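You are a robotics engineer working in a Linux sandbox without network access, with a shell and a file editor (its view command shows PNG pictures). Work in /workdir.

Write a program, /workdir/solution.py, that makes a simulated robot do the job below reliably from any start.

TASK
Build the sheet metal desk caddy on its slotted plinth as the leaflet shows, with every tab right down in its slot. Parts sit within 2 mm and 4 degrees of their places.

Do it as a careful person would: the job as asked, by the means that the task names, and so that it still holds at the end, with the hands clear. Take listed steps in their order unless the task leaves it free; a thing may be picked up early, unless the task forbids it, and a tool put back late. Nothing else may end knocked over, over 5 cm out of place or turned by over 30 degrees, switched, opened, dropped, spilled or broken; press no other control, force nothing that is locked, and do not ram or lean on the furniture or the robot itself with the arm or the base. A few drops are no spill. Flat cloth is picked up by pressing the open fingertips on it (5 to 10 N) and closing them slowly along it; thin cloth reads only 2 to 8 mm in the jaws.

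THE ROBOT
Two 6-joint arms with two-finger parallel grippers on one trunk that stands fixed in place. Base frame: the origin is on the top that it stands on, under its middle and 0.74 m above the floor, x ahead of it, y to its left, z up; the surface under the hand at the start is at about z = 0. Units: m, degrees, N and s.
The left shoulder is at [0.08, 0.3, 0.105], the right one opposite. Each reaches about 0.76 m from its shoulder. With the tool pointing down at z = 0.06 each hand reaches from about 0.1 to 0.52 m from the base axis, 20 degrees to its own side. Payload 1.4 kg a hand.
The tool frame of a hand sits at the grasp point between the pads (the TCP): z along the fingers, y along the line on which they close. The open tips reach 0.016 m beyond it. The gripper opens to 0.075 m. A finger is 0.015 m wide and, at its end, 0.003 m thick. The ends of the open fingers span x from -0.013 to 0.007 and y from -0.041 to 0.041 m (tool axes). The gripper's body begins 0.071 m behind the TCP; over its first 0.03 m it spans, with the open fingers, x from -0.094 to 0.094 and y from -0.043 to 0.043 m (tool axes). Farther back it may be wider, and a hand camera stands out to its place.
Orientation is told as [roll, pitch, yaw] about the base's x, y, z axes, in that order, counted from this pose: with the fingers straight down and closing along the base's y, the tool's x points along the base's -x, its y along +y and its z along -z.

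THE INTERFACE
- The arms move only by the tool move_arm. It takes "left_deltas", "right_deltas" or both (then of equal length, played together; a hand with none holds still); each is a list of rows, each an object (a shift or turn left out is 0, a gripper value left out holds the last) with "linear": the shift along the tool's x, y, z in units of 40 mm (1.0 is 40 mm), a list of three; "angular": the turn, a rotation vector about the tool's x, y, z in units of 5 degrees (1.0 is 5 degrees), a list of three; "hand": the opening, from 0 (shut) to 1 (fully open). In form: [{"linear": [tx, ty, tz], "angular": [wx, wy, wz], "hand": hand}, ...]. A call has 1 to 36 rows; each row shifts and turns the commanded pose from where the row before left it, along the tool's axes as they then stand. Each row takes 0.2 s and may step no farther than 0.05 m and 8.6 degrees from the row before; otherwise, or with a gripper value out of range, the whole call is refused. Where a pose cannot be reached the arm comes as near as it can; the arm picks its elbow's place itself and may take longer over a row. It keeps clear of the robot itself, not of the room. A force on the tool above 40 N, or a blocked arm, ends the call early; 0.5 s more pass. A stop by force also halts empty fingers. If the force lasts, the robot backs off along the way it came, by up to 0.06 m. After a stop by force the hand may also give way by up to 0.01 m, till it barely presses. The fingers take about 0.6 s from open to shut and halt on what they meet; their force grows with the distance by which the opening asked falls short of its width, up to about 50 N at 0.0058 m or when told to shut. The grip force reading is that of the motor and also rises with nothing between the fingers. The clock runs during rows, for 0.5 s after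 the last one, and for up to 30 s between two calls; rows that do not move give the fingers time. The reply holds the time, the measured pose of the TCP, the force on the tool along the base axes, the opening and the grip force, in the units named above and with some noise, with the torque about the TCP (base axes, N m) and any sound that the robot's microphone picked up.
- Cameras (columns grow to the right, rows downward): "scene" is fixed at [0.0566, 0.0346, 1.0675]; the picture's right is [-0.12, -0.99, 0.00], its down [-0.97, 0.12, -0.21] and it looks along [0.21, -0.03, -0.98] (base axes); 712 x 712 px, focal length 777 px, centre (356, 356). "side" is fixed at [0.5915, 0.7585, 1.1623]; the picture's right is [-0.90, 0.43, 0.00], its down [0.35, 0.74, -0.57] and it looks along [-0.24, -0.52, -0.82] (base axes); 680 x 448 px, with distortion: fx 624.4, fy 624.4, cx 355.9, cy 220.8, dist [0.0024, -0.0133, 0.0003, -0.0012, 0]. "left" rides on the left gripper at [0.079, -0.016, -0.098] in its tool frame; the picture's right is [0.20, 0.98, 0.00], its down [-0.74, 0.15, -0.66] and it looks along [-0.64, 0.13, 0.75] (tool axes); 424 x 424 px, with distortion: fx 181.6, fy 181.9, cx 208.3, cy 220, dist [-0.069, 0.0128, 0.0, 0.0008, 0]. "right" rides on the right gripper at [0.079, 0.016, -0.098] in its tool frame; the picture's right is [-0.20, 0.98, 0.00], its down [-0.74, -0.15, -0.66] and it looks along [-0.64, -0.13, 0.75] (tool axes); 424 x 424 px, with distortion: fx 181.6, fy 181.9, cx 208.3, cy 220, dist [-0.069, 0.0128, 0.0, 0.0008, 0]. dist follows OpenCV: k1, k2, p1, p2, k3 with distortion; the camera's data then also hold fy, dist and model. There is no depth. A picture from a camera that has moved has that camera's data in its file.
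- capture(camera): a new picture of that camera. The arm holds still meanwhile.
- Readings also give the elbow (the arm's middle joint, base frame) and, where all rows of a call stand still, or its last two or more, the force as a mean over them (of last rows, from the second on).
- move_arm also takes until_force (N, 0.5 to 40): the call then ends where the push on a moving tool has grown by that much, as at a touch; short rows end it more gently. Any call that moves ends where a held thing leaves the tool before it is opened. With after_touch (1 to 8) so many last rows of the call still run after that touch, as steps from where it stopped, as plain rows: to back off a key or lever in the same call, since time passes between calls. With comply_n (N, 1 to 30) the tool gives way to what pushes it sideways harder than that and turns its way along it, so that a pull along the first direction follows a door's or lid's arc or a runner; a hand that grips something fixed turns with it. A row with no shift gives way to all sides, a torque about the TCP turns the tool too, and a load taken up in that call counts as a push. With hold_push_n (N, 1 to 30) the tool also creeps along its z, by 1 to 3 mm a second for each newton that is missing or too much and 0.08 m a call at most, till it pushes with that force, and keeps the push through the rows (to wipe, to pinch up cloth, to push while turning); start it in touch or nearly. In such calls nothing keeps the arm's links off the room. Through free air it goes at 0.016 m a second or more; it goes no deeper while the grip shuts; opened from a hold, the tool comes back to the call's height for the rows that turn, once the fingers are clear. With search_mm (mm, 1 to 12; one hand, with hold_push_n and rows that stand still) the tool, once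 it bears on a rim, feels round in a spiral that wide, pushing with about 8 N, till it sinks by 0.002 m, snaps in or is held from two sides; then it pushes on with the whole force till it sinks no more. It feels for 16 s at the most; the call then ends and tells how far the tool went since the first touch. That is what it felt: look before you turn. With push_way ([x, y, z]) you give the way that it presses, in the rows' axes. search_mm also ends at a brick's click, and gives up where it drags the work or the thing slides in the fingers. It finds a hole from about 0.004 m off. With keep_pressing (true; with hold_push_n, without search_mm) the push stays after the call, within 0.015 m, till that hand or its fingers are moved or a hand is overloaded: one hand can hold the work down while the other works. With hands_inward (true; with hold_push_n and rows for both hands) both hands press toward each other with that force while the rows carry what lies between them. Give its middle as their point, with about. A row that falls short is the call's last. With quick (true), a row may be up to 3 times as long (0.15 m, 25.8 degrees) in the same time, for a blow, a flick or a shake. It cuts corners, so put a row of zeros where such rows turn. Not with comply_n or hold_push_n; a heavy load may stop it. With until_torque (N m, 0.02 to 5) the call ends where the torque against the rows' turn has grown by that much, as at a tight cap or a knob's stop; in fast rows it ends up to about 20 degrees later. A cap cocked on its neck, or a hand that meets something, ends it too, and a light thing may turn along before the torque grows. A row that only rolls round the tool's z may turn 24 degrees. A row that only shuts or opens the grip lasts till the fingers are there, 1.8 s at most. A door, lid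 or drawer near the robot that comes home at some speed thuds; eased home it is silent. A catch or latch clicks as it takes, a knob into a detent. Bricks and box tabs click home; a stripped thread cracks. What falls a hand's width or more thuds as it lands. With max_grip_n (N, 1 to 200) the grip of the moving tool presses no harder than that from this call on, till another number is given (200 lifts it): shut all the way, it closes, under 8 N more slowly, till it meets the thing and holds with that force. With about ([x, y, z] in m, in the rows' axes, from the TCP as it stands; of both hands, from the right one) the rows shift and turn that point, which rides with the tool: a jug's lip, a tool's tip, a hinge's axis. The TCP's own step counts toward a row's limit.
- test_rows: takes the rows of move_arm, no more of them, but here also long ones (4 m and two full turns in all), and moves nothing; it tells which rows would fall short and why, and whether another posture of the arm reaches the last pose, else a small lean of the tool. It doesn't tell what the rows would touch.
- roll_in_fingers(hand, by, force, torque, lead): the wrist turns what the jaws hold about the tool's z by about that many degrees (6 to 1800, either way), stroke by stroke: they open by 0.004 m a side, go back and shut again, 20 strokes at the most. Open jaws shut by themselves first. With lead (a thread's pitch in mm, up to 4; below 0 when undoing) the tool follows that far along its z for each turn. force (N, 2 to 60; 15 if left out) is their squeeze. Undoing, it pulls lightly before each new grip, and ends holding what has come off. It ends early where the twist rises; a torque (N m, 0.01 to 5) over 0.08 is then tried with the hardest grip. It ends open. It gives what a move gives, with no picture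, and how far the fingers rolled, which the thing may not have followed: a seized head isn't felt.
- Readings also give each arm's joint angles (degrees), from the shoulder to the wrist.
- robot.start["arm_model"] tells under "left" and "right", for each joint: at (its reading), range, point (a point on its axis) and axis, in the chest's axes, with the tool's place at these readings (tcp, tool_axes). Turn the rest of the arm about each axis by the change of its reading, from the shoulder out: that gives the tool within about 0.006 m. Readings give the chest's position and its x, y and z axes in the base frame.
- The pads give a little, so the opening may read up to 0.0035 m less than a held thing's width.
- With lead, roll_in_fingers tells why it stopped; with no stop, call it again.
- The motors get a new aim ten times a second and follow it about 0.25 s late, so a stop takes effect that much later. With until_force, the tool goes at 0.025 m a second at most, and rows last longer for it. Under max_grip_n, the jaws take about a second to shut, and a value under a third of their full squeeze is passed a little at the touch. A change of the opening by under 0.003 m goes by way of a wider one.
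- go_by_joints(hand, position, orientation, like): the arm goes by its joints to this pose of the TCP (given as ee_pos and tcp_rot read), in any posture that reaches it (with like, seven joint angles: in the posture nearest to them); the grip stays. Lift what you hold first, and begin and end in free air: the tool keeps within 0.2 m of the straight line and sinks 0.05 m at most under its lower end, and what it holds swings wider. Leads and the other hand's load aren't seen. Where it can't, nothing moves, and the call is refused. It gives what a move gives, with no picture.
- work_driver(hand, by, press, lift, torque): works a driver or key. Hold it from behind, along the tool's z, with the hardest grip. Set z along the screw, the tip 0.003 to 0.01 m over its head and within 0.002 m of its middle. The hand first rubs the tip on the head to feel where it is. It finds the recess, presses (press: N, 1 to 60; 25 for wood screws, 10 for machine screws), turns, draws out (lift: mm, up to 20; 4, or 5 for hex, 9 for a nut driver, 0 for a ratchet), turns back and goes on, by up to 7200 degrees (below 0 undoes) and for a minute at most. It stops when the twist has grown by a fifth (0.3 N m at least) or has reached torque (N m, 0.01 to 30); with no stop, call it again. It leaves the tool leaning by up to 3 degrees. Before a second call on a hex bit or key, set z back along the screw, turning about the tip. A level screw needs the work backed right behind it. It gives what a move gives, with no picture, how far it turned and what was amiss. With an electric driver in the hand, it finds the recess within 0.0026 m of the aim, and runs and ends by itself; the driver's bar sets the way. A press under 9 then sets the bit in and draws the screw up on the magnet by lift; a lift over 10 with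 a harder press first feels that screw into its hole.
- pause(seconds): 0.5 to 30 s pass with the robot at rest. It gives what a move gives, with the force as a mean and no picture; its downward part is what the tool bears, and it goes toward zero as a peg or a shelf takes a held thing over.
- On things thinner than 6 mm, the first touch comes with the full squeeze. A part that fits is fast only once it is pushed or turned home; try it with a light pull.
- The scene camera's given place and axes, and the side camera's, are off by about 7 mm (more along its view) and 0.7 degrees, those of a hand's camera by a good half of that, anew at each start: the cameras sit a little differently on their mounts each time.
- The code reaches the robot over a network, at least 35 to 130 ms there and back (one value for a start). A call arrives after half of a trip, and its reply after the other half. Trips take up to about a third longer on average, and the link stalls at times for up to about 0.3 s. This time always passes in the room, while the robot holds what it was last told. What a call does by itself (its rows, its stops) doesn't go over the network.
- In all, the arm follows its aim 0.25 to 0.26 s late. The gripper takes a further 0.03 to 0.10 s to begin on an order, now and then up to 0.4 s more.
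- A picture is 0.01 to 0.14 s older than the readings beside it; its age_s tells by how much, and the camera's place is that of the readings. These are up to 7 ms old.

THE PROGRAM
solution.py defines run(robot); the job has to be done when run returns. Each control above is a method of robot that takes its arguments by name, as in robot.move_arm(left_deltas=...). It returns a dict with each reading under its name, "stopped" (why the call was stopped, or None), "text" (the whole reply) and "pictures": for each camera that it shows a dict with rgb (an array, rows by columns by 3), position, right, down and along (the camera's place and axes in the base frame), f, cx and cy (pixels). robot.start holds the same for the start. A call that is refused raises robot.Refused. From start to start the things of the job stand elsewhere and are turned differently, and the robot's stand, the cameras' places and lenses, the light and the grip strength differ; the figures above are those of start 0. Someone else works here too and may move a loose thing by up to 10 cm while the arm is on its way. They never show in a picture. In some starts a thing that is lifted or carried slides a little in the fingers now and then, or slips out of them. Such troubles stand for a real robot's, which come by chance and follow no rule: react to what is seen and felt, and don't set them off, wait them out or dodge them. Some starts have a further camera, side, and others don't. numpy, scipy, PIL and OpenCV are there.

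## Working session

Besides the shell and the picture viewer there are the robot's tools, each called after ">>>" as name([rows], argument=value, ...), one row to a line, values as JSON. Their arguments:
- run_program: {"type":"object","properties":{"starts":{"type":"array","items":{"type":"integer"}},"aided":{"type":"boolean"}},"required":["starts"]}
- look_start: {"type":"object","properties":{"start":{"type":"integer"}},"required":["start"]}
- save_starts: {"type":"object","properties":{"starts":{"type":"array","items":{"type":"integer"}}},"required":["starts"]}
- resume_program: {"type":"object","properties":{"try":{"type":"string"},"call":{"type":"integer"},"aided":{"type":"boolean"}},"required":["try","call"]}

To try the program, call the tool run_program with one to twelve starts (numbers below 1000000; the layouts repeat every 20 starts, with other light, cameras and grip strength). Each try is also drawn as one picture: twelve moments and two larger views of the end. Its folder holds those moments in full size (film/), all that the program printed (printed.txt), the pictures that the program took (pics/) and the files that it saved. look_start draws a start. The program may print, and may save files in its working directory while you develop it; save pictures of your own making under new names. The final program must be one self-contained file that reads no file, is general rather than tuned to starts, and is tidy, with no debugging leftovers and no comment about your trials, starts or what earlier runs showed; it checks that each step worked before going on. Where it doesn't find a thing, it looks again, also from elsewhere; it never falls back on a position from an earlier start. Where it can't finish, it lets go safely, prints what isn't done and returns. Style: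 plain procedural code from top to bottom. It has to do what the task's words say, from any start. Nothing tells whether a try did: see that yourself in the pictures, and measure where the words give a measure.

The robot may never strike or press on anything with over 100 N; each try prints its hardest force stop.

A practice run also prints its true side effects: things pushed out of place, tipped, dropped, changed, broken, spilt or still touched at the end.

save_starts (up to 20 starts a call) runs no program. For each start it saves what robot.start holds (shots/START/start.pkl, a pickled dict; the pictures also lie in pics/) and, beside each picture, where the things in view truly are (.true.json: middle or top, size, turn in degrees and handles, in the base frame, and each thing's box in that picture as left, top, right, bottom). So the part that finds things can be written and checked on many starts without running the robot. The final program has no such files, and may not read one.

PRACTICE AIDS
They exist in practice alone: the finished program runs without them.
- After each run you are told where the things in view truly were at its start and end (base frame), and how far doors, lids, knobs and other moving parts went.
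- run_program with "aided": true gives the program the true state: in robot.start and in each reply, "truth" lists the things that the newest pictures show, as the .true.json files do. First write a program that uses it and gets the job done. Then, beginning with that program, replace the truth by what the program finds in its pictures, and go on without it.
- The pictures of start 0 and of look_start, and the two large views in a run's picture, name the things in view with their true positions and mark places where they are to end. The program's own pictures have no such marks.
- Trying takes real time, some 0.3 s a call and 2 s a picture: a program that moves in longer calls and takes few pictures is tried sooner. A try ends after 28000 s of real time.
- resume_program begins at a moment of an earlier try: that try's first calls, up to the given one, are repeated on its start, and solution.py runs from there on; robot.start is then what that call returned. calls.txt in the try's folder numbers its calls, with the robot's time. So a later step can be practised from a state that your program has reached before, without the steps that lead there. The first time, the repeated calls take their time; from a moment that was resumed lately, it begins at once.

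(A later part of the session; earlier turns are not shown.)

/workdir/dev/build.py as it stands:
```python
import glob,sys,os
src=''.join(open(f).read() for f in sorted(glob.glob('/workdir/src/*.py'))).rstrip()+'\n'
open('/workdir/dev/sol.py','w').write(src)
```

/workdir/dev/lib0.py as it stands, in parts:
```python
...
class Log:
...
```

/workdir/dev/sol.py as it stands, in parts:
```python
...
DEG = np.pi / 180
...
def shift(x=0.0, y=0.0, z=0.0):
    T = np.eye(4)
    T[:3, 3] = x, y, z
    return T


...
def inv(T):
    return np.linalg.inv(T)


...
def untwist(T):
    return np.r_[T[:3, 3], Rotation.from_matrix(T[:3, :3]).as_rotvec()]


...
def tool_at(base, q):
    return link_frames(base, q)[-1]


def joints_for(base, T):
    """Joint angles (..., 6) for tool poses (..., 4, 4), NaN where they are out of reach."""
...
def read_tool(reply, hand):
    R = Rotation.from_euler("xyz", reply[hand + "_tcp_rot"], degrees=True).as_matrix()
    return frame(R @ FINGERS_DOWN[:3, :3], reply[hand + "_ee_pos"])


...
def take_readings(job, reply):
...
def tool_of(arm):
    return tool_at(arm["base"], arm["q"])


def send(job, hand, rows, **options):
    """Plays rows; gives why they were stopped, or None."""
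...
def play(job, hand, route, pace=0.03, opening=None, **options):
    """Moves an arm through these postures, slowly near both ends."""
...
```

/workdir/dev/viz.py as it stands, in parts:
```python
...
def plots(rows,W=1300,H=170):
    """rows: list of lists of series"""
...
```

>>> resume_program(try="007_start0", call=44)

```text
start 0: the program ran to its end; ended at 397 s after 119 calls; force stops 0; side effects: dc letters is still touched; picture: runs/011_start0/film.png
truly, at the start (base frame, m): slotted plinth middle [0.247, 0.019, 0.009], turned -28.0 degrees; tall letter pocket middle [0.359, 0.397, 0.047], turned -65.0 degrees; note pocket middle [0.519, -0.236, 0.029], turned 78.0 degrees; tall pen tube middle [0.291, -0.234, 0.049], turned 64.0 degrees; middle pen tube middle [0.287, 0.218, 0.039], turned -174.0 degrees; short pen tube middle [0.422, -0.326, 0.029], turned -33.0 degrees; clip well middle [0.212, 0.222, 0.016], turned -75.0 degrees; ticket pocket middle [0.41, -0.165, 0.023], turned 133.0 degrees; leaflet middle [0.57, 0.094, 0.133], turned -87.0 degrees
truly, at the end (base frame, m): slotted plinth middle [0.247, 0.019, 0.009], turned -28.0 degrees; tall letter pocket middle [0.208, 0.069, 0.057], turned -28.0 degrees; note pocket middle [0.519, -0.236, 0.029], turned 78.0 degrees; tall pen tube middle [0.291, -0.234, 0.049], turned 64.0 degrees; middle pen tube middle [0.287, 0.218, 0.039], turned -174.0 degrees; short pen tube middle [0.422, -0.326, 0.029], turned -33.0 degrees; clip well middle [0.212, 0.222, 0.016], turned -75.0 degrees; ticket pocket middle [0.41, -0.165, 0.023], turned 133.0 degrees; leaflet middle [0.57, 0.094, 0.133], turned -87.0 degrees
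7.83 -0.08  0.04 -0.24] aim [-0.99 -1.87 -1.  ] F [-0.1 -0.4  2.7] [0.2452 0.0243]
sweep [-0.75 -0.5   8.05 -0.03  0.18  0.21] aim [ 0.07 -1.69 -1.  ] F [-0.2 -0.5  2.6] [0.2451 0.0247]
sweep [0.66 0.25 1.33 0.39 0.33 0.21] aim [ 0.82 -1.19 -1.  ] F [-0.8  0.2 -0.8] [0.2452 0.0246]
home [ 0.43  0.28 -0.5   0.07  0.12  0.16] aim [ 0.82 -1.19 -8.  ] F [ 0.1 -0.1  1.3] [0.2454 0.0244]
-- 3 1 [ 7.06  3.98 21.99  0.26 -0.27  0.14] aim [ 6.7   4.21 20.  ] F [-1.5  1.5 -1.6] [0.2458 0.0259]
hover [1.46 3.89 9.91 0.48 0.41 0.22] aim [ 0.  0. 11.] F [ 2.3 -0.8  0.9] [0.2445 0.0241]
sweep [ 0.27  0.37  0.92  0.21 -0.1  -0.1 ] aim [-0.87 -2.33  1.  ] F [-0.3  0.  -0.6] [0.245  0.0245]
home [ 0.68 -0.13 -0.09 -0.31 -0.52 -0.12] aim [-0.87 -2.33 -8.  ] F [ 0.8 -1.   4.4] [0.2453 0.0246]
-- 4 -1 [ 3.06 -1.58 18.73  0.24 -0.19  0.08] aim [ 1.1 -6.2 20. ] F [-0.7  0.8 -1.1] [0.2448 0.0248]
hover [-0.36 -0.66 12.05  0.23  0.24 -0.08] aim [ 0.  0. 11.] F [ 0.4 -0.6  0.3] [0.2452 0.0243]
sweep [ 0.51  1.08  7.17  0.01 -0.76 -0.14] aim [ 0.21  0.4  -1.  ] F [ 0.6 -2.1  5.3] [0.2447 0.0242]
sweep [ 0.77 -0.03  0.02  0.16  0.42 -0.13] aim [-0.3  -0.68 -1.  ] F [0.3 0.1 0.1] [0.2449 0.0242]
home [ 0.72 -0.14 -0.59 -0.31  0.13 -0.16] aim [-0.3  -0.68 -8.  ] F [0.9 0.4 4.1] [0.2451 0.0241]
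-- 3 1 [-0.07 -1.83 19.21  0.23  0.41 -0.08] aim [-1.61 -4.19 20.  ] F [-0.7  0.8 -1.4] [0.2443 0.0242]
hover [-1.77 -2.46 11.07  0.    0.51 -0.02] aim [ 0.  0. 11.] F [ 2.5 -2.3  0.1] [0.2452 0.024 ]
sweep [-0.7  -2.28  7.88 -0.65 -0.17  0.14] aim [1.06 1.47 1.  ] F [-0.1  0.6  3.7] [0.2449 0.0241]
sweep [-1.09 -2.46  7.96 -0.48 -0.11 -0.25] aim [1.76 3.75 1.  ] F [-0.1  0.   3.8] [0.2452 0.0243]
sweep [-0.62 -2.26  8.03 -0.39  0.3  -0.04] aim [2.85 6.21 1.  ] F [-0.3  0.2  2.2] [0.2457 0.0252]
sweep [-0.49 -2.14  7.92 -0.43 -0.16  0.22] aim [3.48 8.47 1.  ] F [-0.4 -0.2  1.8] [0.2462 0.0257]
-- 4 -1 [ 2.34 -2.63 20.93  0.52  0.24  0.32] aim [ 5.38  1.86 20.  ] F [-1.4  3.8 -1.9] [0.2452 0.0244]
hover [-0.7  -1.22  9.96  0.52  0.39  0.01] aim [ 0.  0. 11.] F [ 1.9 -0.9  0.1] [0.2454 0.0246]
sweep [-2.14 -1.62  8.02 -0.69 -0.35 -0.15] aim [ 0.42  0.73 -1.  ] F [ 0.4 -0.7  5. ] [0.2456 0.0245]
sweep [-1.05 -0.89  8.   -0.24  0.16 -0.18] aim [ 2.56  2.35 -1.  ] F [-1.1  0.6  4.7] [0.2459 0.0252]
sweep [ 0.84  0.46  0.12  0.41  0.47 -0.13] aim [ 3.61  3.24 -1.  ] F [ 0.4  0.5 -0.2] [0.2462 0.0252]
home [ 0.78  0.28 -0.47 -0.    0.08 -0.03] aim [ 3.61  3.24 -8.  ] F [ 1.5 -0.3  4. ] [0.2461 0.0248]
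```

```bash
cd /workdir && head -24 runs/011_start0/printed.txt
```

```text
start [ 0.41 -0.64 10.62 -0.3   0.13  0.24] aim [0. 0. 0.] F [ 0.4  0.5 -0.9] [0.2448 0.0244]
-- 3 1 [ 1.5  -1.18 19.84 -0.3   0.12 -0.04] aim [ 2.33 -0.33 20.  ] F [-0.4  1.3 -1.6] [0.2449 0.0251]
hover [-0.64 -0.31 12.18 -0.25  0.35 -0.06] aim [ 0.  0. 11.] F [ 0.9 -0.3  0. ] [0.2451 0.0243]
sweep [-0.93 -1.46  8.08 -0.27  0.02 -0.17] aim [0.39 0.18 1.  ] F [0.8 1.9 1.9] [0.2452 0.0242]
sweep [-0.91 -1.54  8.02 -0.21  0.04 -0.09] aim [1.32 1.65 1.  ] F [ 0.8 -1.5  3.3] [0.2458 0.0251]
sweep [-0.72 -1.24  8.   -0.19  0.05 -0.05] aim [2.23 3.19 1.  ] F [ 0.1 -0.4  2.2] [0.2454 0.0248]
sweep [-0.55 -1.03  7.85 -0.2   0.   -0.08] aim [2.96 4.43 1.  ] F [-0.5 -0.4  3. ] [0.2461 0.0253]
-- 4 -1 [-1.74  0.81 19.23  0.42  0.51 -0.08] aim [ 1.09  4.56 20.  ] F [-0.8  0.  -1.8] [0.2463 0.0259]
hover [ 0.4   1.66 13.25  0.52 -0.2  -0.02] aim [ 0.  0. 11.] F [ 0.1 -0.9  0.2] [0.2465 0.0249]
sweep [ 1.    1.19  7.29 -0.14 -0.76  0.11] aim [-0.24 -1.   -1.  ] F [0.4 1.5 3.4] [0.2456 0.0246]
sweep [ 1.    1.07  7.25  0.04 -0.26  0.13] aim [-1.24 -2.19 -1.  ] F [-0.2  1.2  3.1] [0.2451 0.0243]
sweep [ 0.84  0.98  7.14  0.19 -0.13  0.05] aim [-2.25 -3.26 -1.  ] F [-0.3 -0.1  3.5] [0.2448 0.0241]
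sweep [ 0.83  0.64  6.2   0.11 -0.02 -0.03] aim [-3.09 -4.24 -1.  ] F [ 0.4 -0.6  1. ] [0.2452 0.0243]
-- 3 1 [-0.05  2.14 20.62  0.41  0.49 -0.11] aim [-1.85 -1.11 20.  ] F [-1.   1.1 -0.7] [0.2454 0.0257]
hover [ 0.33  1.86 12.6   0.24  0.18 -0.08] aim [ 0.  0. 11.] F [-0.1 -0.4  0.4] [0.2456 0.0244]
sweep [ 0.22  0.32  1.83 -0.19  0.13  0.13] aim [-0.2  -1.11  1.  ] F [ 1.  -0.9 -0.8] [0.2451 0.0243]
home [ 0.69 -0.09 -0.27 -0.43 -0.32  0.08] aim [-0.2  -1.11 -8.  ] F [ 1.1 -0.2  3.9] [0.2445 0.0241]
-- 4 -1 [ 2.05 -0.39 20.84 -0.22 -0.15 -0.1 ] aim [ 2.51 -0.83 20.  ] F [-0.1  1.4 -1.4] [0.2455 0.0256]
hover [ 0.44  0.3  12.47 -0.23 -0.01 -0.07] aim [ 0.  0. 11.] F [-1.2  0.  -0.3] [0.2457 0.0246]
sweep [ 1.02 -1.15  7.58 -0.65 -0.39  0.13] aim [-0.26 -0.18 -1.  ] F [0.1 0.6 4.8] [0.2449 0.0241]
sweep [ 1.18 -0.66  7.44 -0.2  -0.35  0.05] aim [-1.29  0.97 -1.  ] F [0.  0.7 3.4] [0.245  0.0244]
sweep [ 0.95 -0.7   7.24  0.14 -0.22  0.02] aim [-2.47  1.63 -1.  ] F [0.1 0.1 5.6] [0.2449 0.0244]
sweep [ 0.88 -0.74  7.38 -0.3   0.15  0.2 ] aim [-3.42  2.33 -1.  ] F [ 0.8 -0.3  5.1] [0.2449 0.0245]
-- 3 1 [-4.01  1.38 18.54  0.33  1.4   0.1 ] aim [-3.9   3.96 20.  ] F [-2.3  1.3 -2.3] [0.2456 0.0257]
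```

```bash
cd /workdir && cat > solution.py <<'E'
import sys,os,io,contextlib
sys.path.insert(0,'/workdir/dev')
from sol import *
from lib0 import Log
import pickle
def run(robot):
    R=Log(robot);rng=np.random.default_rng(0)
    job=pickle.load(open('/workdir/runs/007_start0/job.pkl','rb'));job['robot']=R
    held=job['held'];hand=held['hand'];arm=job[hand];B=arm['base']
    play(job,hand,[joints_for(B,shift(z=.02)@tool_of(arm))])
    T=read_tool(job['reply'],hand);rpy=job['reply'][hand+'_tcp_rot']
    r=R.go_by_joints(hand=hand,position=T[:3,3].tolist(),orientation=list(rpy));take_readings(job,r)
    q0=joints_for(B,T);qc=q0.copy();D=[]
    def to(q,n=1,pic=False):
        nonlocal qc
        P=tool_at(B,np.linspace(qc,q,n+1));qc=q.copy()
        send(job,hand,[{'linear':(d[:3]/.04).tolist(),'angular':(d[3:]/5/DEG).tolist()} for d in (untwist(inv(a)@b) for a,b in zip(P,P[1:]))])
        D.append((qc-q0,joints_for(B,read_tool(job['reply'],hand))-q0))
    s=np.array([1,-1,1,-1,1,1])
    x=np.r_[np.arange(0,1.01,.1),[1,1],np.arange(.9,-1.01,-.1),[-1,-1],np.arange(-.9,.51,.1),np.arange(.4,-.31,-.1),np.arange(-.2,.21,.1)]
    for a in x: to(q0+s*a*DEG)
    for k in range(6):
        to(q0+s*1.5*DEG,3);to(q0,3);to(q0-s*1.5*DEG,3);to(q0,3)
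    for k in range(4):
        to(q0+s*1.5*DEG,3);to(q0,12);to(q0-s*1.5*DEG,3);to(q0,12)
    pickle.dump(D,open('D.pkl','wb'))
E
```

```text
(no output)
```

>>> resume_program(try="007_start0", call=44)

```text
start 0: the program ran to its end; ended at 226 s after 105 calls; force stops 0; side effects: dc letters is still touched; picture: runs/012_start0/film.png
truly, at the start (base frame, m): slotted plinth middle [0.247, 0.019, 0.009], turned -28.0 degrees; tall letter pocket middle [0.359, 0.397, 0.047], turned -65.0 degrees; note pocket middle [0.519, -0.236, 0.029], turned 78.0 degrees; tall pen tube middle [0.291, -0.234, 0.049], turned 64.0 degrees; middle pen tube middle [0.287, 0.218, 0.039], turned -174.0 degrees; short pen tube middle [0.422, -0.326, 0.029], turned -33.0 degrees; clip well middle [0.212, 0.222, 0.016], turned -75.0 degrees; ticket pocket middle [0.41, -0.165, 0.023], turned 133.0 degrees; leaflet middle [0.57, 0.094, 0.133], turned -87.0 degrees
truly, at the end (base frame, m): slotted plinth middle [0.247, 0.019, 0.009], turned -28.0 degrees; tall letter pocket middle [0.201, 0.063, 0.086], turned -28.0 degrees; note pocket middle [0.519, -0.236, 0.029], turned 78.0 degrees; tall pen tube middle [0.291, -0.234, 0.049], turned 64.0 degrees; middle pen tube middle [0.287, 0.218, 0.039], turned -174.0 degrees; short pen tube middle [0.422, -0.326, 0.029], turned -33.0 degrees; clip well middle [0.212, 0.222, 0.016], turned -75.0 degrees; ticket pocket middle [0.41, -0.165, 0.023], turned 133.0 degrees; leaflet middle [0.57, 0.094, 0.133], turned -87.0 degrees
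```

```bash
cd /workdir && python - <<'E'
import sys;sys.path.insert(0,'dev')
from viz import *
D=np.degrees(pickle.load(open('runs/012_start0/D.pkl','rb')))
plots([[D[:,0,j],D[:,1,j],(D[:,1,j]-D[:,0,j])*2] for j in range(6)])
E
```

```text
(no output)
```

```bash
cd /workdir && ls -la . src dev runs | head -100 && cat solution.py
```

```text
.:
total 40
drwxr-xr-x  9 agent agent 4096 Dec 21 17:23 .
drwxr-xr-x 22 root  root  4096 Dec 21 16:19 ..
drwxr-xr-x  3 agent agent 4096 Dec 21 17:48 dev
drwxr-xr-x  2 agent agent 4096 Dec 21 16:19 pics
drwxr-xr-x 16 agent agent 4096 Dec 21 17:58 runs
drwxr-xr-x 22 agent agent 4096 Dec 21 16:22 shots
-rw-r--r--  1 agent agent 1333 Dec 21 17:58 solution.py
drwxr-xr-x  2 agent agent 4096 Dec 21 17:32 src
drwxr-xr-x  3 agent agent 4096 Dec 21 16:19 start0
drwxr-xr-x  2 agent agent 4096 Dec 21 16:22 v

dev:
total 4988
drwxr-xr-x 3 agent agent    4096 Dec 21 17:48 .
drwxr-xr-x 9 agent agent    4096 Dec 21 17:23 ..
drwxr-xr-x 2 agent agent    4096 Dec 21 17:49 __pycache__
-rw-r--r-- 1 agent agent     152 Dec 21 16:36 build.py
-rw-r--r-- 1 agent agent  736416 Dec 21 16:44 cal.pkl
-rw-r--r-- 1 agent agent    1375 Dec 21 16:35 chk.py
-rw-r--r-- 1 agent agent     751 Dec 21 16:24 kin0.py
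-rw-r--r-- 1 agent agent    1656 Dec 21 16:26 lib0.py
-rw-r--r-- 1 agent agent    2707 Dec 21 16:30 lib1.py
-rw-r--r-- 1 agent agent     781 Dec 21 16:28 mont.py
-rw-r--r-- 1 agent agent 4160128 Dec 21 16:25 plinth_mean.npy
-rw-r--r-- 1 agent agent    1430 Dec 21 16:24 rect.py
-rw-r--r-- 1 agent agent    2772 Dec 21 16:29 slots.py
-rw-r--r-- 1 agent agent   72613 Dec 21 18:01 sol.py
-rw-r--r-- 1 agent agent     644 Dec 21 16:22 sum.py
-rw-r--r-- 1 agent agent     549 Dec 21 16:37 t1.py
-rw-r--r-- 1 agent agent     456 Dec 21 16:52 t10.py
-rw-r--r-- 1 agent agent    1691 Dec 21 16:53 t11.py
-rw-r--r-- 1 agent agent    1414 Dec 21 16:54 t12.py
-rw-r--r-- 1 agent agent    1218 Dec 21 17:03 t13.py
-rw-r--r-- 1 agent agent    1017 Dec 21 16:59 t14.py
-rw-r--r-- 1 agent agent    2075 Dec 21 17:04 t15.py
-rw-r--r-- 1 agent agent    2138 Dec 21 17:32 t16.py
-rw-r--r-- 1 agent agent     691 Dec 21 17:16 t17.py
-rw-r--r-- 1 agent agent    1605 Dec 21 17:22 t18.py
-rw-r--r-- 1 agent agent     688 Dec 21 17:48 t19.py
-rw-r--r-- 1 agent agent    1094 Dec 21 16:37 t2.pkl
-rw-r--r-- 1 agent agent     871 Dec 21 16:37 t2.py
-rw-r--r-- 1 agent agent     813 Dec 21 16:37 t3.py
-rw-r--r-- 1 agent agent     157 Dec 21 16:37 t4.py
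-rw-r--r-- 1 agent agent    1255 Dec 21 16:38 t5.py
-rw-r--r-- 1 agent agent    1086 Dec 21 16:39 t6.py
-rw-r--r-- 1 agent agent    1322 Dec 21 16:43 t7.py
-rw-r--r-- 1 agent agent    1519 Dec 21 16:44 t8.py
-rw-r--r-- 1 agent agent    1110 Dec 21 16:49 t9.py
-rw-r--r-- 1 agent agent    2411 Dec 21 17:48 viz.py

runs:
total 64
drwxr-xr-x 16 agent agent 4096 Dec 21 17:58 .
drwxr-xr-x  9 agent agent 4096 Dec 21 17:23 ..
drwxr-xr-x  4 agent agent 4096 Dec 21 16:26 002_start0
drwxr-xr-x  4 agent agent 4096 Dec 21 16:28 003_start0
drwxr-xr-x  4 agent agent 4096 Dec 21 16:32 004_start0
drwxr-xr-x  4 agent agent 4096 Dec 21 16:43 005_start0
drwxr-xr-x  4 agent agent 4096 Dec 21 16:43 005_start6
drwxr-xr-x  4 agent agent 4096 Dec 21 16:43 005_start9
drwxr-xr-x  4 agent agent 4096 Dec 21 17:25 006_start0
drwxr-xr-x  4 agent agent 4096 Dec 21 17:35 007_start0
drwxr-xr-x  4 agent agent 4096 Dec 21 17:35 007_start2
drwxr-xr-x  4 agent agent 4096 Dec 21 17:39 008_start0
drwxr-xr-x  4 agent agent 4096 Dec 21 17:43 009_start0
drwxr-xr-x  4 agent agent 4096 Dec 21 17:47 010_start0
drwxr-xr-x  4 agent agent 4096 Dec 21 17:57 011_start0
drwxr-xr-x  4 agent agent 4096 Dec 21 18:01 012_start0

src:
total 100
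drwxr-xr-x 2 agent agent  4096 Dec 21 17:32 .
drwxr-xr-x 9 agent agent  4096 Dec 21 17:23 ..
-rw-r--r-- 1 agent agent 10372 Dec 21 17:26 a_geo.py
-rw-r--r-- 1 agent agent  4773 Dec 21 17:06 b_arm.py
-rw-r--r-- 1 agent agent  9174 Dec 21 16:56 c_fit.py
-rw-r--r-- 1 agent agent 12602 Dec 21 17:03 d_find.py
-rw-r--r-- 1 agent agent  7473 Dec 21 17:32 e_room.py
-rw-r--r-- 1 agent agent  9442 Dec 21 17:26 f_plan.py
-rw-r--r-- 1 agent agent 13189 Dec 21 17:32 g_move.py
-rw-r--r-- 1 agent agent  5590 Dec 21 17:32 h_job.py
import sys,os,io,contextlib
sys.path.insert(0,'/workdir/dev')
from sol import *
from lib0 import Log
import pickle
def run(robot):
    R=Log(robot);rng=np.random.default_rng(0)
    job=pickle.load(open('/workdir/runs/007_start0/job.pkl','rb'));job['robot']=R
    held=job['held'];hand=held['hand'];arm=job[hand];B=arm['base']
    play(job,hand,[joints_for(B,shift(z=.02)@tool_of(arm))])
    T=read_tool(job['reply'],hand);rpy=job['reply'][hand+'_tcp_rot']
    r=R.go_by_joints(hand=hand,position=T[:3,3].tolist(),orientation=list(rpy));take_readings(job,r)
    q0=joints_for(B,T);qc=q0.copy();D=[]
    def to(q,n=1,pic=False):
        nonlocal qc
        P=tool_at(B,np.linspace(qc,q,n+1));qc=q.copy()
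        send(job,hand,[{'linear':(d[:3]/.04).tolist(),'angular':(d[3:]/5/DEG).tolist()} for d in (untwist(inv(a)@b) for a,b in zip(P,P[1:]))])
        D.append((qc-q0,joints_for(B,read_tool(job['reply'],hand))-q0))
    s=np.array([1,-1,1,-1,1,1])
    x=np.r_[np.arange(0,1.01,.1),[1,1],np.arange(.9,-1.01,-.1),[-1,-1],np.arange(-.9,.51,.1),np.arange(.4,-.31,-.1),np.arange(-.2,.21,.1)]
    for a in x: to(q0+s*a*DEG)
    for k in range(6):
        to(q0+s*1.5*DEG,3);to(q0,3);to(q0-s*1.5*DEG,3);to(q0,3)
    for k in range(4):
        to(q0+s*1.5*DEG,3);to(q0,12);to(q0-s*1.5*DEG,3);to(q0,12)
    pickle.dump(D,open('D.pkl','wb'))
```

View /workdir/v/a.png

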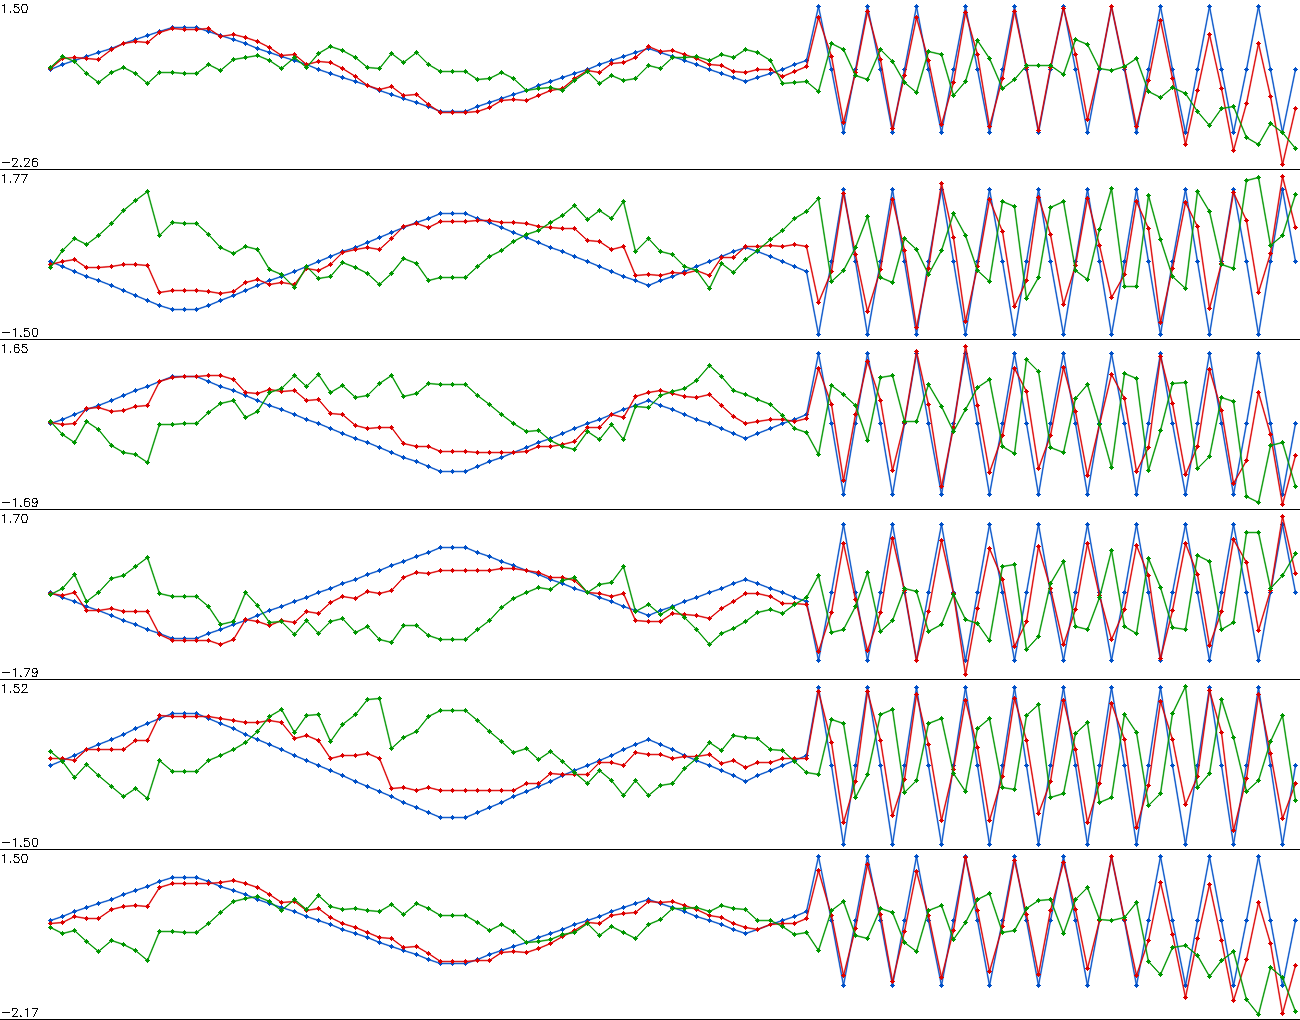

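```bash
cd /workdir && cat src/a_geo.py src/b_arm.py
```

```text
"""Builds the sheet metal desk caddy: seven parts, in the leaflet's order, tabs into slots.

The scene camera finds the things roughly. The hand cameras fit the parts' and the plinth's
edges exactly, so each part is steered onto its slots by sight and then felt home.
"""
import functools
import itertools

import cv2
import numpy as np
from scipy.optimize import least_squares
from scipy.spatial import ConvexHull
from scipy.spatial.distance import cdist
from scipy.spatial.transform import Rotation

MM = 0.001
DEG = np.pi / 180
HANDS = ("left", "right")


# ---------------------------------------------------------------- poses

def shift(x=0.0, y=0.0, z=0.0):
    T = np.eye(4)
    T[:3, 3] = x, y, z
    return T


def turn(axis, angle):
    """Turn about axis 0, 1 or 2; an array of angles gives a stack of poses."""
    angle = np.asarray(angle, float)
    T = np.zeros(angle.shape + (4, 4))
    i, j = (axis + 1) % 3, (axis + 2) % 3
    T[..., 3, 3] = T[..., axis, axis] = 1
    T[..., i, i] = T[..., j, j] = np.cos(angle)
    T[..., j, i] = np.sin(angle)
    T[..., i, j] = -np.sin(angle)
    return T


def frame(R, p):
    T = np.eye(4)
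    T[:3, :3], T[:3, 3] = R, p
    return T


def inv(T):
    return np.linalg.inv(T)


def twist(v):
    """The pose of a six-vector: shift, then rotation vector."""
    return frame(cv2.Rodrigues(np.array(v[3:], float))[0], v[:3])


def untwist(T):
    return np.r_[T[:3, 3], Rotation.from_matrix(T[:3, :3]).as_rotvec()]


def apply(T, points):
    return points @ np.swapaxes(T[..., :3, :3], -1, -2) + T[..., None, :3, 3]


def yaw_of(T):
    return np.arctan2(T[1, 0] - T[0, 1], T[0, 0] + T[1, 1])


def tilt_of(T):
    return np.arccos(np.clip(T[2, 2], -1, 1))


def wrap(angle, period=2 * np.pi):
    return (angle + period / 2) % period - period / 2


def norm(v):
    return np.linalg.norm(v, axis=-1)


def unit(v):
    return v / (norm(v)[..., None] + 1e-12)


# ---------------------------------------------------------------- solids

def block(x0, x1, y0, y1, z0, z1):
    """Corners of a box given in millimetres."""
    return np.array(list(itertools.product((x0, x1), (y0, y1), (z0, z1))), float) * MM


def planes_of(blocks):
    """Outward face planes (n, 6, 4) of six-faced convex solids given by their corners (n, 8, 3)."""
    faces = blocks[:, [[0, 1, 2, 3], [4, 5, 6, 7], [0, 1, 4, 5], [2, 3, 6, 7], [0, 2, 4, 6], [1, 3, 5, 7]]]
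    n = unit(np.cross(faces[:, :, 3] - faces[:, :, 0], faces[:, :, 2] - faces[:, :, 1]))
    n *= np.sign((n * (faces.mean(2) - blocks.mean(1)[:, None])).sum(-1))[..., None]
    return np.concatenate([n, -(faces * n[:, :, None]).sum(-1).max(-1)[..., None]], -1)


def ray_hits(eye, points, planes, start=0.0, end=1.0, grow=0.0):
    """Whether the ray from eye through each point meets a solid between these shares of its length."""
    if not len(planes):
        return np.zeros(len(points), bool)
    outside = planes[..., :3] @ eye + planes[..., 3] - grow
    slope = np.tensordot(points - eye, planes[..., :3], (1, 2))
    t = -outside / np.where(np.abs(slope) < 1e-12, 1e-12, slope)
    enter = np.where(slope <= -1e-12, t, -np.inf).max(-1)
    leave = np.where(slope > -1e-12, t, np.inf).min(-1)
    return (np.maximum(enter, start) < np.minimum(leave, end)).any(-1)


# ---------------------------------------------------------------- the caddy

TAB = 8 * MM
PLINTH_TOP = 18 * MM
BEND = 3.0
PLINTH = "plinth"

# In the leaflet's order: width, depth and height, the place on the plinth (all in mm),
# the walls that bear a tab, whether the front is open, and the paint's hue (degrees in Cb, Cr).
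DESIGN = {
    "tall letter pocket": dict(size=(86, 41, 85), place=(-58, 26.5), aside=(0, 0), tabs="lrb", open=True, hue=-63),
    "note pocket": dict(size=(86, 41, 50), place=(-58, -21.5), aside=(0, -10), tabs="lrb", open=True, hue=None),
    "tall pen tube": dict(size=(32, 32, 90), place=(12, 31), aside=(8, 0), tabs="lrbf", open=False, hue=124),
    "middle pen tube": dict(size=(32, 32, 70), place=(48, 31), aside=(12, 0), tabs="lrbf", open=False, hue=151),
    "short pen tube": dict(size=(32, 32, 50), place=(84, 31), aside=(12, 0), tabs="lrbf", open=False, hue=110),
    "clip well": dict(size=(44, 36, 24), place=(18, -25), aside=(6, -4), tabs="lr", open=False, hue=-23),
    "ticket pocket": dict(size=(50, 31, 38), place=(75, -26.5), aside=(6, -4), tabs="lrb", open=True, hue=-117),
}


def tabs_of(design):
    """Each tab's middle, the direction along its wall and the wall's outward normal."""
    w, d, _ = design["size"]
    side_y = 8 - d / 2 if design["open"] else 0
    spots = {"l": ((1 - w / 2, side_y), (-1, 0)), "r": ((w / 2 - 1, side_y), (1, 0)),
             "b": ((0, d / 2 - 1), (0, 1)), "f": ((0, 1 - d / 2), (0, -1))}
    return [(np.array([*p, 0.0]), np.array([-n[1], n[0], 0.0]), np.array([*n, 0.0]))
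            for p, n in (spots[k] for k in design["tabs"])]


def edge(a, b, face1, face2, kind=0, pitch=2.0):
    """Rows of (point, tangent, the two faces' normals, kind) along an edge given in millimetres."""
    a, b = np.array(a, float), np.array(b, float)
    n = max(1, round(norm(b - a) / pitch))
    return [np.r_[(a + (b - a) * (i + 0.5) / n) * MM, unit(b - a), face1, face2, kind] for i in range(n)]


def resting_poses(blocks, turns):
    """The ways in which a part can lie on a level top at z = 0, the upright one first."""
    volumes = np.ptp(blocks, axis=1).prod(1)
    middle = volumes @ blocks.mean(1) / volumes.sum()
    faces = ConvexHull(blocks.reshape(-1, 3)).equations
    poses = []
    for *normal, offset in faces[np.argsort(faces[:, 2])]:
        normal = np.array(normal)
        foot = middle - normal * (normal @ middle + offset)
        inside = faces[faces[:, :3] @ normal < 0.9999] @ np.r_[foot, 1]
        alike = turn(2, np.arange(turns) * 2 * np.pi / turns)[:, :3, :3] @ normal
        if inside.max() < -0.02 * MM and all((alike @ -T[2, :3]).max() < 0.98 for T in poses):
            R = Rotation.align_vectors([[0, 0, -1]], [normal])[0].as_matrix()
            poses.append(frame(R, np.r_[-(R @ middle)[:2] * (len(poses) > 0), -offset]))
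    return poses


def part_model(design):
    """A part's solids, edges and bends; its origin lies in the middle of its lower rim."""
    w, d, h = design["size"]
    x, y = w / 2, d / 2
    up, ex, ey = np.eye(3)[2], np.eye(3)[0], np.eye(3)[1]
    front = -y if design["open"] else BEND - y
    walls = [(np.array([s * x, front, 0]), np.array([s * x, y - BEND, 0]), s * ex) for s in (-1, 1)]
    walls += [(np.array([BEND - x, s * y, 0]), np.array([x - BEND, s * y, 0]), s * ey)
              for s in ((1,) if design["open"] else (1, -1))]
    corners = [(sx, sy) for sx in (-1, 1) for sy in ((1,) if design["open"] else (1, -1))]
    tabs = tabs_of(design)
    blocks, edges = [], []
    for a, b, n in walls:
        ends = np.array([a, b, a - 2 * n, b - 2 * n])
        low, high = ends.min(0), ends.max(0)
        blocks.append(block(low[0], high[0], low[1], high[1], 0, h))
        for inset, face in ((0, n), (2, -n)):
            edges += edge(a - inset * n + h * up, b - inset * n + h * up, face, up)
            edges += [e for e in edge(a - inset * n, b - inset * n, face, -up)
                      if all(norm(e[:3] / MM - p) > 7.5 for p, _, _ in tabs)]
            if design["open"] and n[0]:
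                edges += edge(a - inset * n + up, a - inset * n + (h - 1) * up, face, -ey)
    for sx, sy in corners:
        blocks.append(block(*sorted((sx * (x - BEND), sx * (x - 0.8))), *sorted((sy * (y - BEND), sy * (y - 0.8))), 0, h))
    for p, t, n in tabs:
        ends = np.array([p - 5.5 * t - n, p + 5.5 * t + n])
        low, high = ends.min(0), ends.max(0)
        blocks.append(block(low[0], high[0], low[1], high[1], -8, 0))
        for s in (-1, 1):
            edges += edge(p + s * n - 4 * t - 8 * up, p + s * n + 4 * t - 8 * up, s * n, -up, pitch=1.4)
            for k in (-1, 1):
                edges += edge(p + s * n + 6 * k * t - 1.5 * up, p + s * n + 6 * k * t - 5 * up, s * n, k * t)
    blocks = np.array(blocks)
    rim = [a - n + (b - a) * s for a, b, n in walls for s in np.linspace(-0.03, 1.03, 2 + int(norm(b - a) / 5))]
    cloud = np.array([p + z * up for p in rim for z in np.linspace(0, h, 2 + h // 15)]) * MM
    turns = 1 if design["open"] else 4 if w == d else 2
    return dict(design, blocks=blocks, planes=planes_of(blocks), edges=np.array(edges), cloud=cloud,
                bends=[(np.array([sx * (x - BEND), sy * (y - BEND), 0]) * MM, sx, sy) for sx, sy in corners],
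                height=h * MM, hull=block(-x, x, -y, y, -8, h),
                tips=np.array([p + k * 4.5 * t - 8 * up for p, t, _ in tabs for k in (-1, 1)]) * MM,
                seat=shift(*np.array(design["place"]) * MM),
                turns=turns, walls=walls, rests=resting_poses(blocks, turns))


def plinth_model():
    """The plinth's slots and outline; its origin lies in the middle of its top."""
    up, ex = np.eye(3)[2], np.eye(3)[0]
    slots, edges = [], []
    for design in DESIGN.values():
        for p, t, n in tabs_of(design):
            p = p + [*design["place"], 0]
            slots.append(np.array([p + 6.5 * a * t + 1.5 * b * n for a, b in ((-1, -1), (-1, 1), (1, 1), (1, -1))]) * MM)
            for s in (-1, 1):
                edges += edge(p + s * 1.5 * n - 5 * t, p + s * 1.5 * n + 5 * t, up, -s * n, kind=1, pitch=3.3)
                edges += edge(p + s * 6.5 * t - 0.5 * n, p + s * 6.5 * t + 0.5 * n, up, -s * t, kind=1)
    for s in (-1, 1):
        edges += edge((110 * s, -54, 0), (110 * s, 54, 0), up, s * ex, kind=2, pitch=5)
    blocks = block(-110, 110, -58, 58, -18, -0.2)[None]
    cloud = np.array(list(itertools.product(np.linspace(-110, 110, 12), np.linspace(-60, 60, 7), [0.0]))) * MM
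    return dict(blocks=blocks, planes=planes_of(blocks), edges=np.array(edges), bends=[], hue=None,
                slots=np.array(slots), cloud=cloud, hull=block(-110, 110, -61, 61, -18, 0))


MODEL = {name: part_model(design) for name, design in DESIGN.items()}
MODEL[PLINTH] = plinth_model()

# The leaflet leans back from its lower edge, whose middle is its origin; its stand lies behind it.
LEAFLET_FACE = turn(1, 28 * DEG)
LEAFLET = np.array([apply(LEAFLET_FACE, block(-10, 10, -220, 220, 0, 308)), block(-20, 195, -220, 220, 0, 14),
                    block(100, 195, -175, 175, 0, 185)])


# ---------------------------------------------------------------- the arms

# Joints here: base yaw, shoulder, elbow, wrist pitch, wrist yaw, roll; all zero with the
# upper arm upright and the forearm and the tool pointing ahead.
LOW = np.array([-148, -88, -88, -88, -88, -118]) * DEG
HIGH = np.array([148, 118, 85, 88, 88, 118]) * DEG
LINKS = [(2, shift()), (1, shift(0.02)), (1, shift(z=0.264)), (1, shift(0.245, 0, 0.06)), (2, shift(0.074)), (0, shift())]
TOOL = shift(0.1663, 0, -0.044) @ turn(1, 90 * DEG)
FINGERS_DOWN = turn(1, np.pi)
FULL_OPENING = 75 * MM
PARK = np.array([0, -28, 5, 72, 0, 0]) * DEG
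SHOULDER = {"left": np.array([0.06, 0.3, 0.105]), "right": np.array([0.06, -0.3, 0.105])}
# The arms' foot plates, and the scene camera's pole with its flange.
FITTINGS = np.array([block(15, 105, 190, 410, 0, 25), block(15, 105, -410, -190, 0, 25),
                     block(-60, 60, -60, 60, 0, 30), block(-45, 45, -45, 45, 0, 120), block(-28, 28, -28, 28, 0, 700)])


def link_frames(base, q):
    """The frame after each joint, and the tool's, for joint angles (..., 6)."""
    T, frames = shift(*base), []
    for i, (axis, offset) in enumerate(LINKS):
        T = T @ offset @ turn(axis, q[..., i])
        frames.append(T)
    return frames + [T @ TOOL]


def tool_at(base, q):
    return link_frames(base, q)[-1]


def joints_for(base, T):
    """Joint angles (..., 6) for tool poses (..., 4, 4), NaN where they are out of reach."""
    wrist = T @ inv(TOOL)
    x, y, z = np.moveaxis(wrist[..., :3, 3] - base, -1, 0)
    yaw = np.arctan2(y, x)
    wrist = turn(2, -yaw) @ wrist
    swing = np.arcsin(np.clip(wrist[..., 1, 0], -1, 1))
    pitch = np.arctan2(-wrist[..., 2, 0], wrist[..., 0, 0])
    out, up = np.hypot(x, y) - 0.02 - 0.074 * np.cos(pitch), z + 0.074 * np.sin(pitch)
    upper, fore = 0.264, np.hypot(0.245, 0.06)
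    cosine = (out ** 2 + up ** 2 - upper ** 2 - fore ** 2) / (2 * upper * fore)
    bend = np.arccos(np.where(np.abs(cosine) <= 1, cosine, np.nan))
    shoulder = np.arctan2(out, up) - np.arctan2(fore * np.sin(bend), upper + fore * np.cos(bend))
    elbow = bend - np.arctan2(0.245, 0.06)
    rest = turn(2, -swing) @ turn(1, -pitch) @ wrist
    return np.stack([yaw, shoulder, elbow, pitch - shoulder - elbow, swing,
                     np.arctan2(rest[..., 2, 1], rest[..., 1, 1])], -1)


def arm_balls(base, q):
    """Centres (..., n, 3) and radii of balls that cover an arm from its shoulder to its wrist."""
    frames = link_frames(base, q)
    spots = [(0, (0, 0, -0.04), 0.06), (1, (0, 0, 0), 0.055), (1, (0, 0, 0.066), 0.045), (1, (0, 0, 0.132), 0.045),
             (1, (0, 0, 0.198), 0.045), (2, (0, 0, 0), 0.06), (2, (0.04, 0, 0.055), 0.055), (2, (0.11, 0, 0.06), 0.045),
             (2, (0.18, 0, 0.06), 0.045), (3, (0, 0, 0), 0.055), (3, (0.074, 0, 0), 0.05), (3, (0.074, 0, 0.06), 0.048)]
    return (np.stack([frames[i][..., :3, :] @ [*p, 1] for i, p, _ in spots], -2), np.array([r for _, _, r in spots]))


def read_tool(reply, hand):
    R = Rotation.from_euler("xyz", reply[hand + "_tcp_rot"], degrees=True).as_matrix()
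    return frame(R @ FINGERS_DOWN[:3, :3], reply[hand + "_ee_pos"])


def wedge(z0, x0, y0, z1, x1, y1):
    """Corners of a solid between two level rectangles given in millimetres."""
    return np.array([(x[i], y[j], z) for i in (0, 1) for j in (0, 1) for z, x, y in ((z0, x0, y0), (z1, x1, y1))], float) * MM


FINGER = np.array([wedge(16, (-6, 6), (0, 2.5), -9, (-27, 6), (0, 8)),
                   wedge(-9, (-27, 6), (0, 8), -45, (-62, 6), (2, 24)),
                   wedge(-45, (-62, 6), (2, 24), -72, (-92, 6), (3, 30))])
HAND_BODY = np.array([block(-94, 4, -46, 46, -88, -60), block(-88, -14, -31, 31, -200, -88),
                      block(64, 100, -35, 35, -125, -84), block(-15, 80, -22, 22, -140, -105)])


def fingers(opening):
    one = FINGER + [0, opening / 2, 0]
    return np.concatenate([one, one * [1, -1, 1]])


def finger_model(opening):
    """The fingers' outline as their own camera sees it."""
    outer = [(6.5, 2.2, 15), (6.5, 7.4, -10), (6.5, 23.6, -52), (6.5, 23.6, -58.5)]
    inner = [(-8.5, 0, 11.5), (-26.5, 0.3, -9.5), (-44.5, 1, -34.5)]
    edges = []
    for side in (-1, 1):
        for line, inward in ((outer, -side), (inner, side)):
            points = (np.array(line) + [0, opening / MM / 2, 0]) * [1, side, 1]
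                edges += edge(a, b, [1, 0, 0], [0, inward, 0], kind=1)
        edges += edge((6.5, side * (opening / MM / 2 + 0.6), 15), (6.5, side * (opening / MM / 2 + 1.6), 15),
                      [1, 0, 0], [0, 0, -1], kind=1, pitch=0.25)
    return dict(edges=np.array(edges), planes=NO_SOLIDS, bends=[], hue=None)


NO_SOLIDS = np.zeros((0, 6, 4))
SAME = np.eye(4)
```

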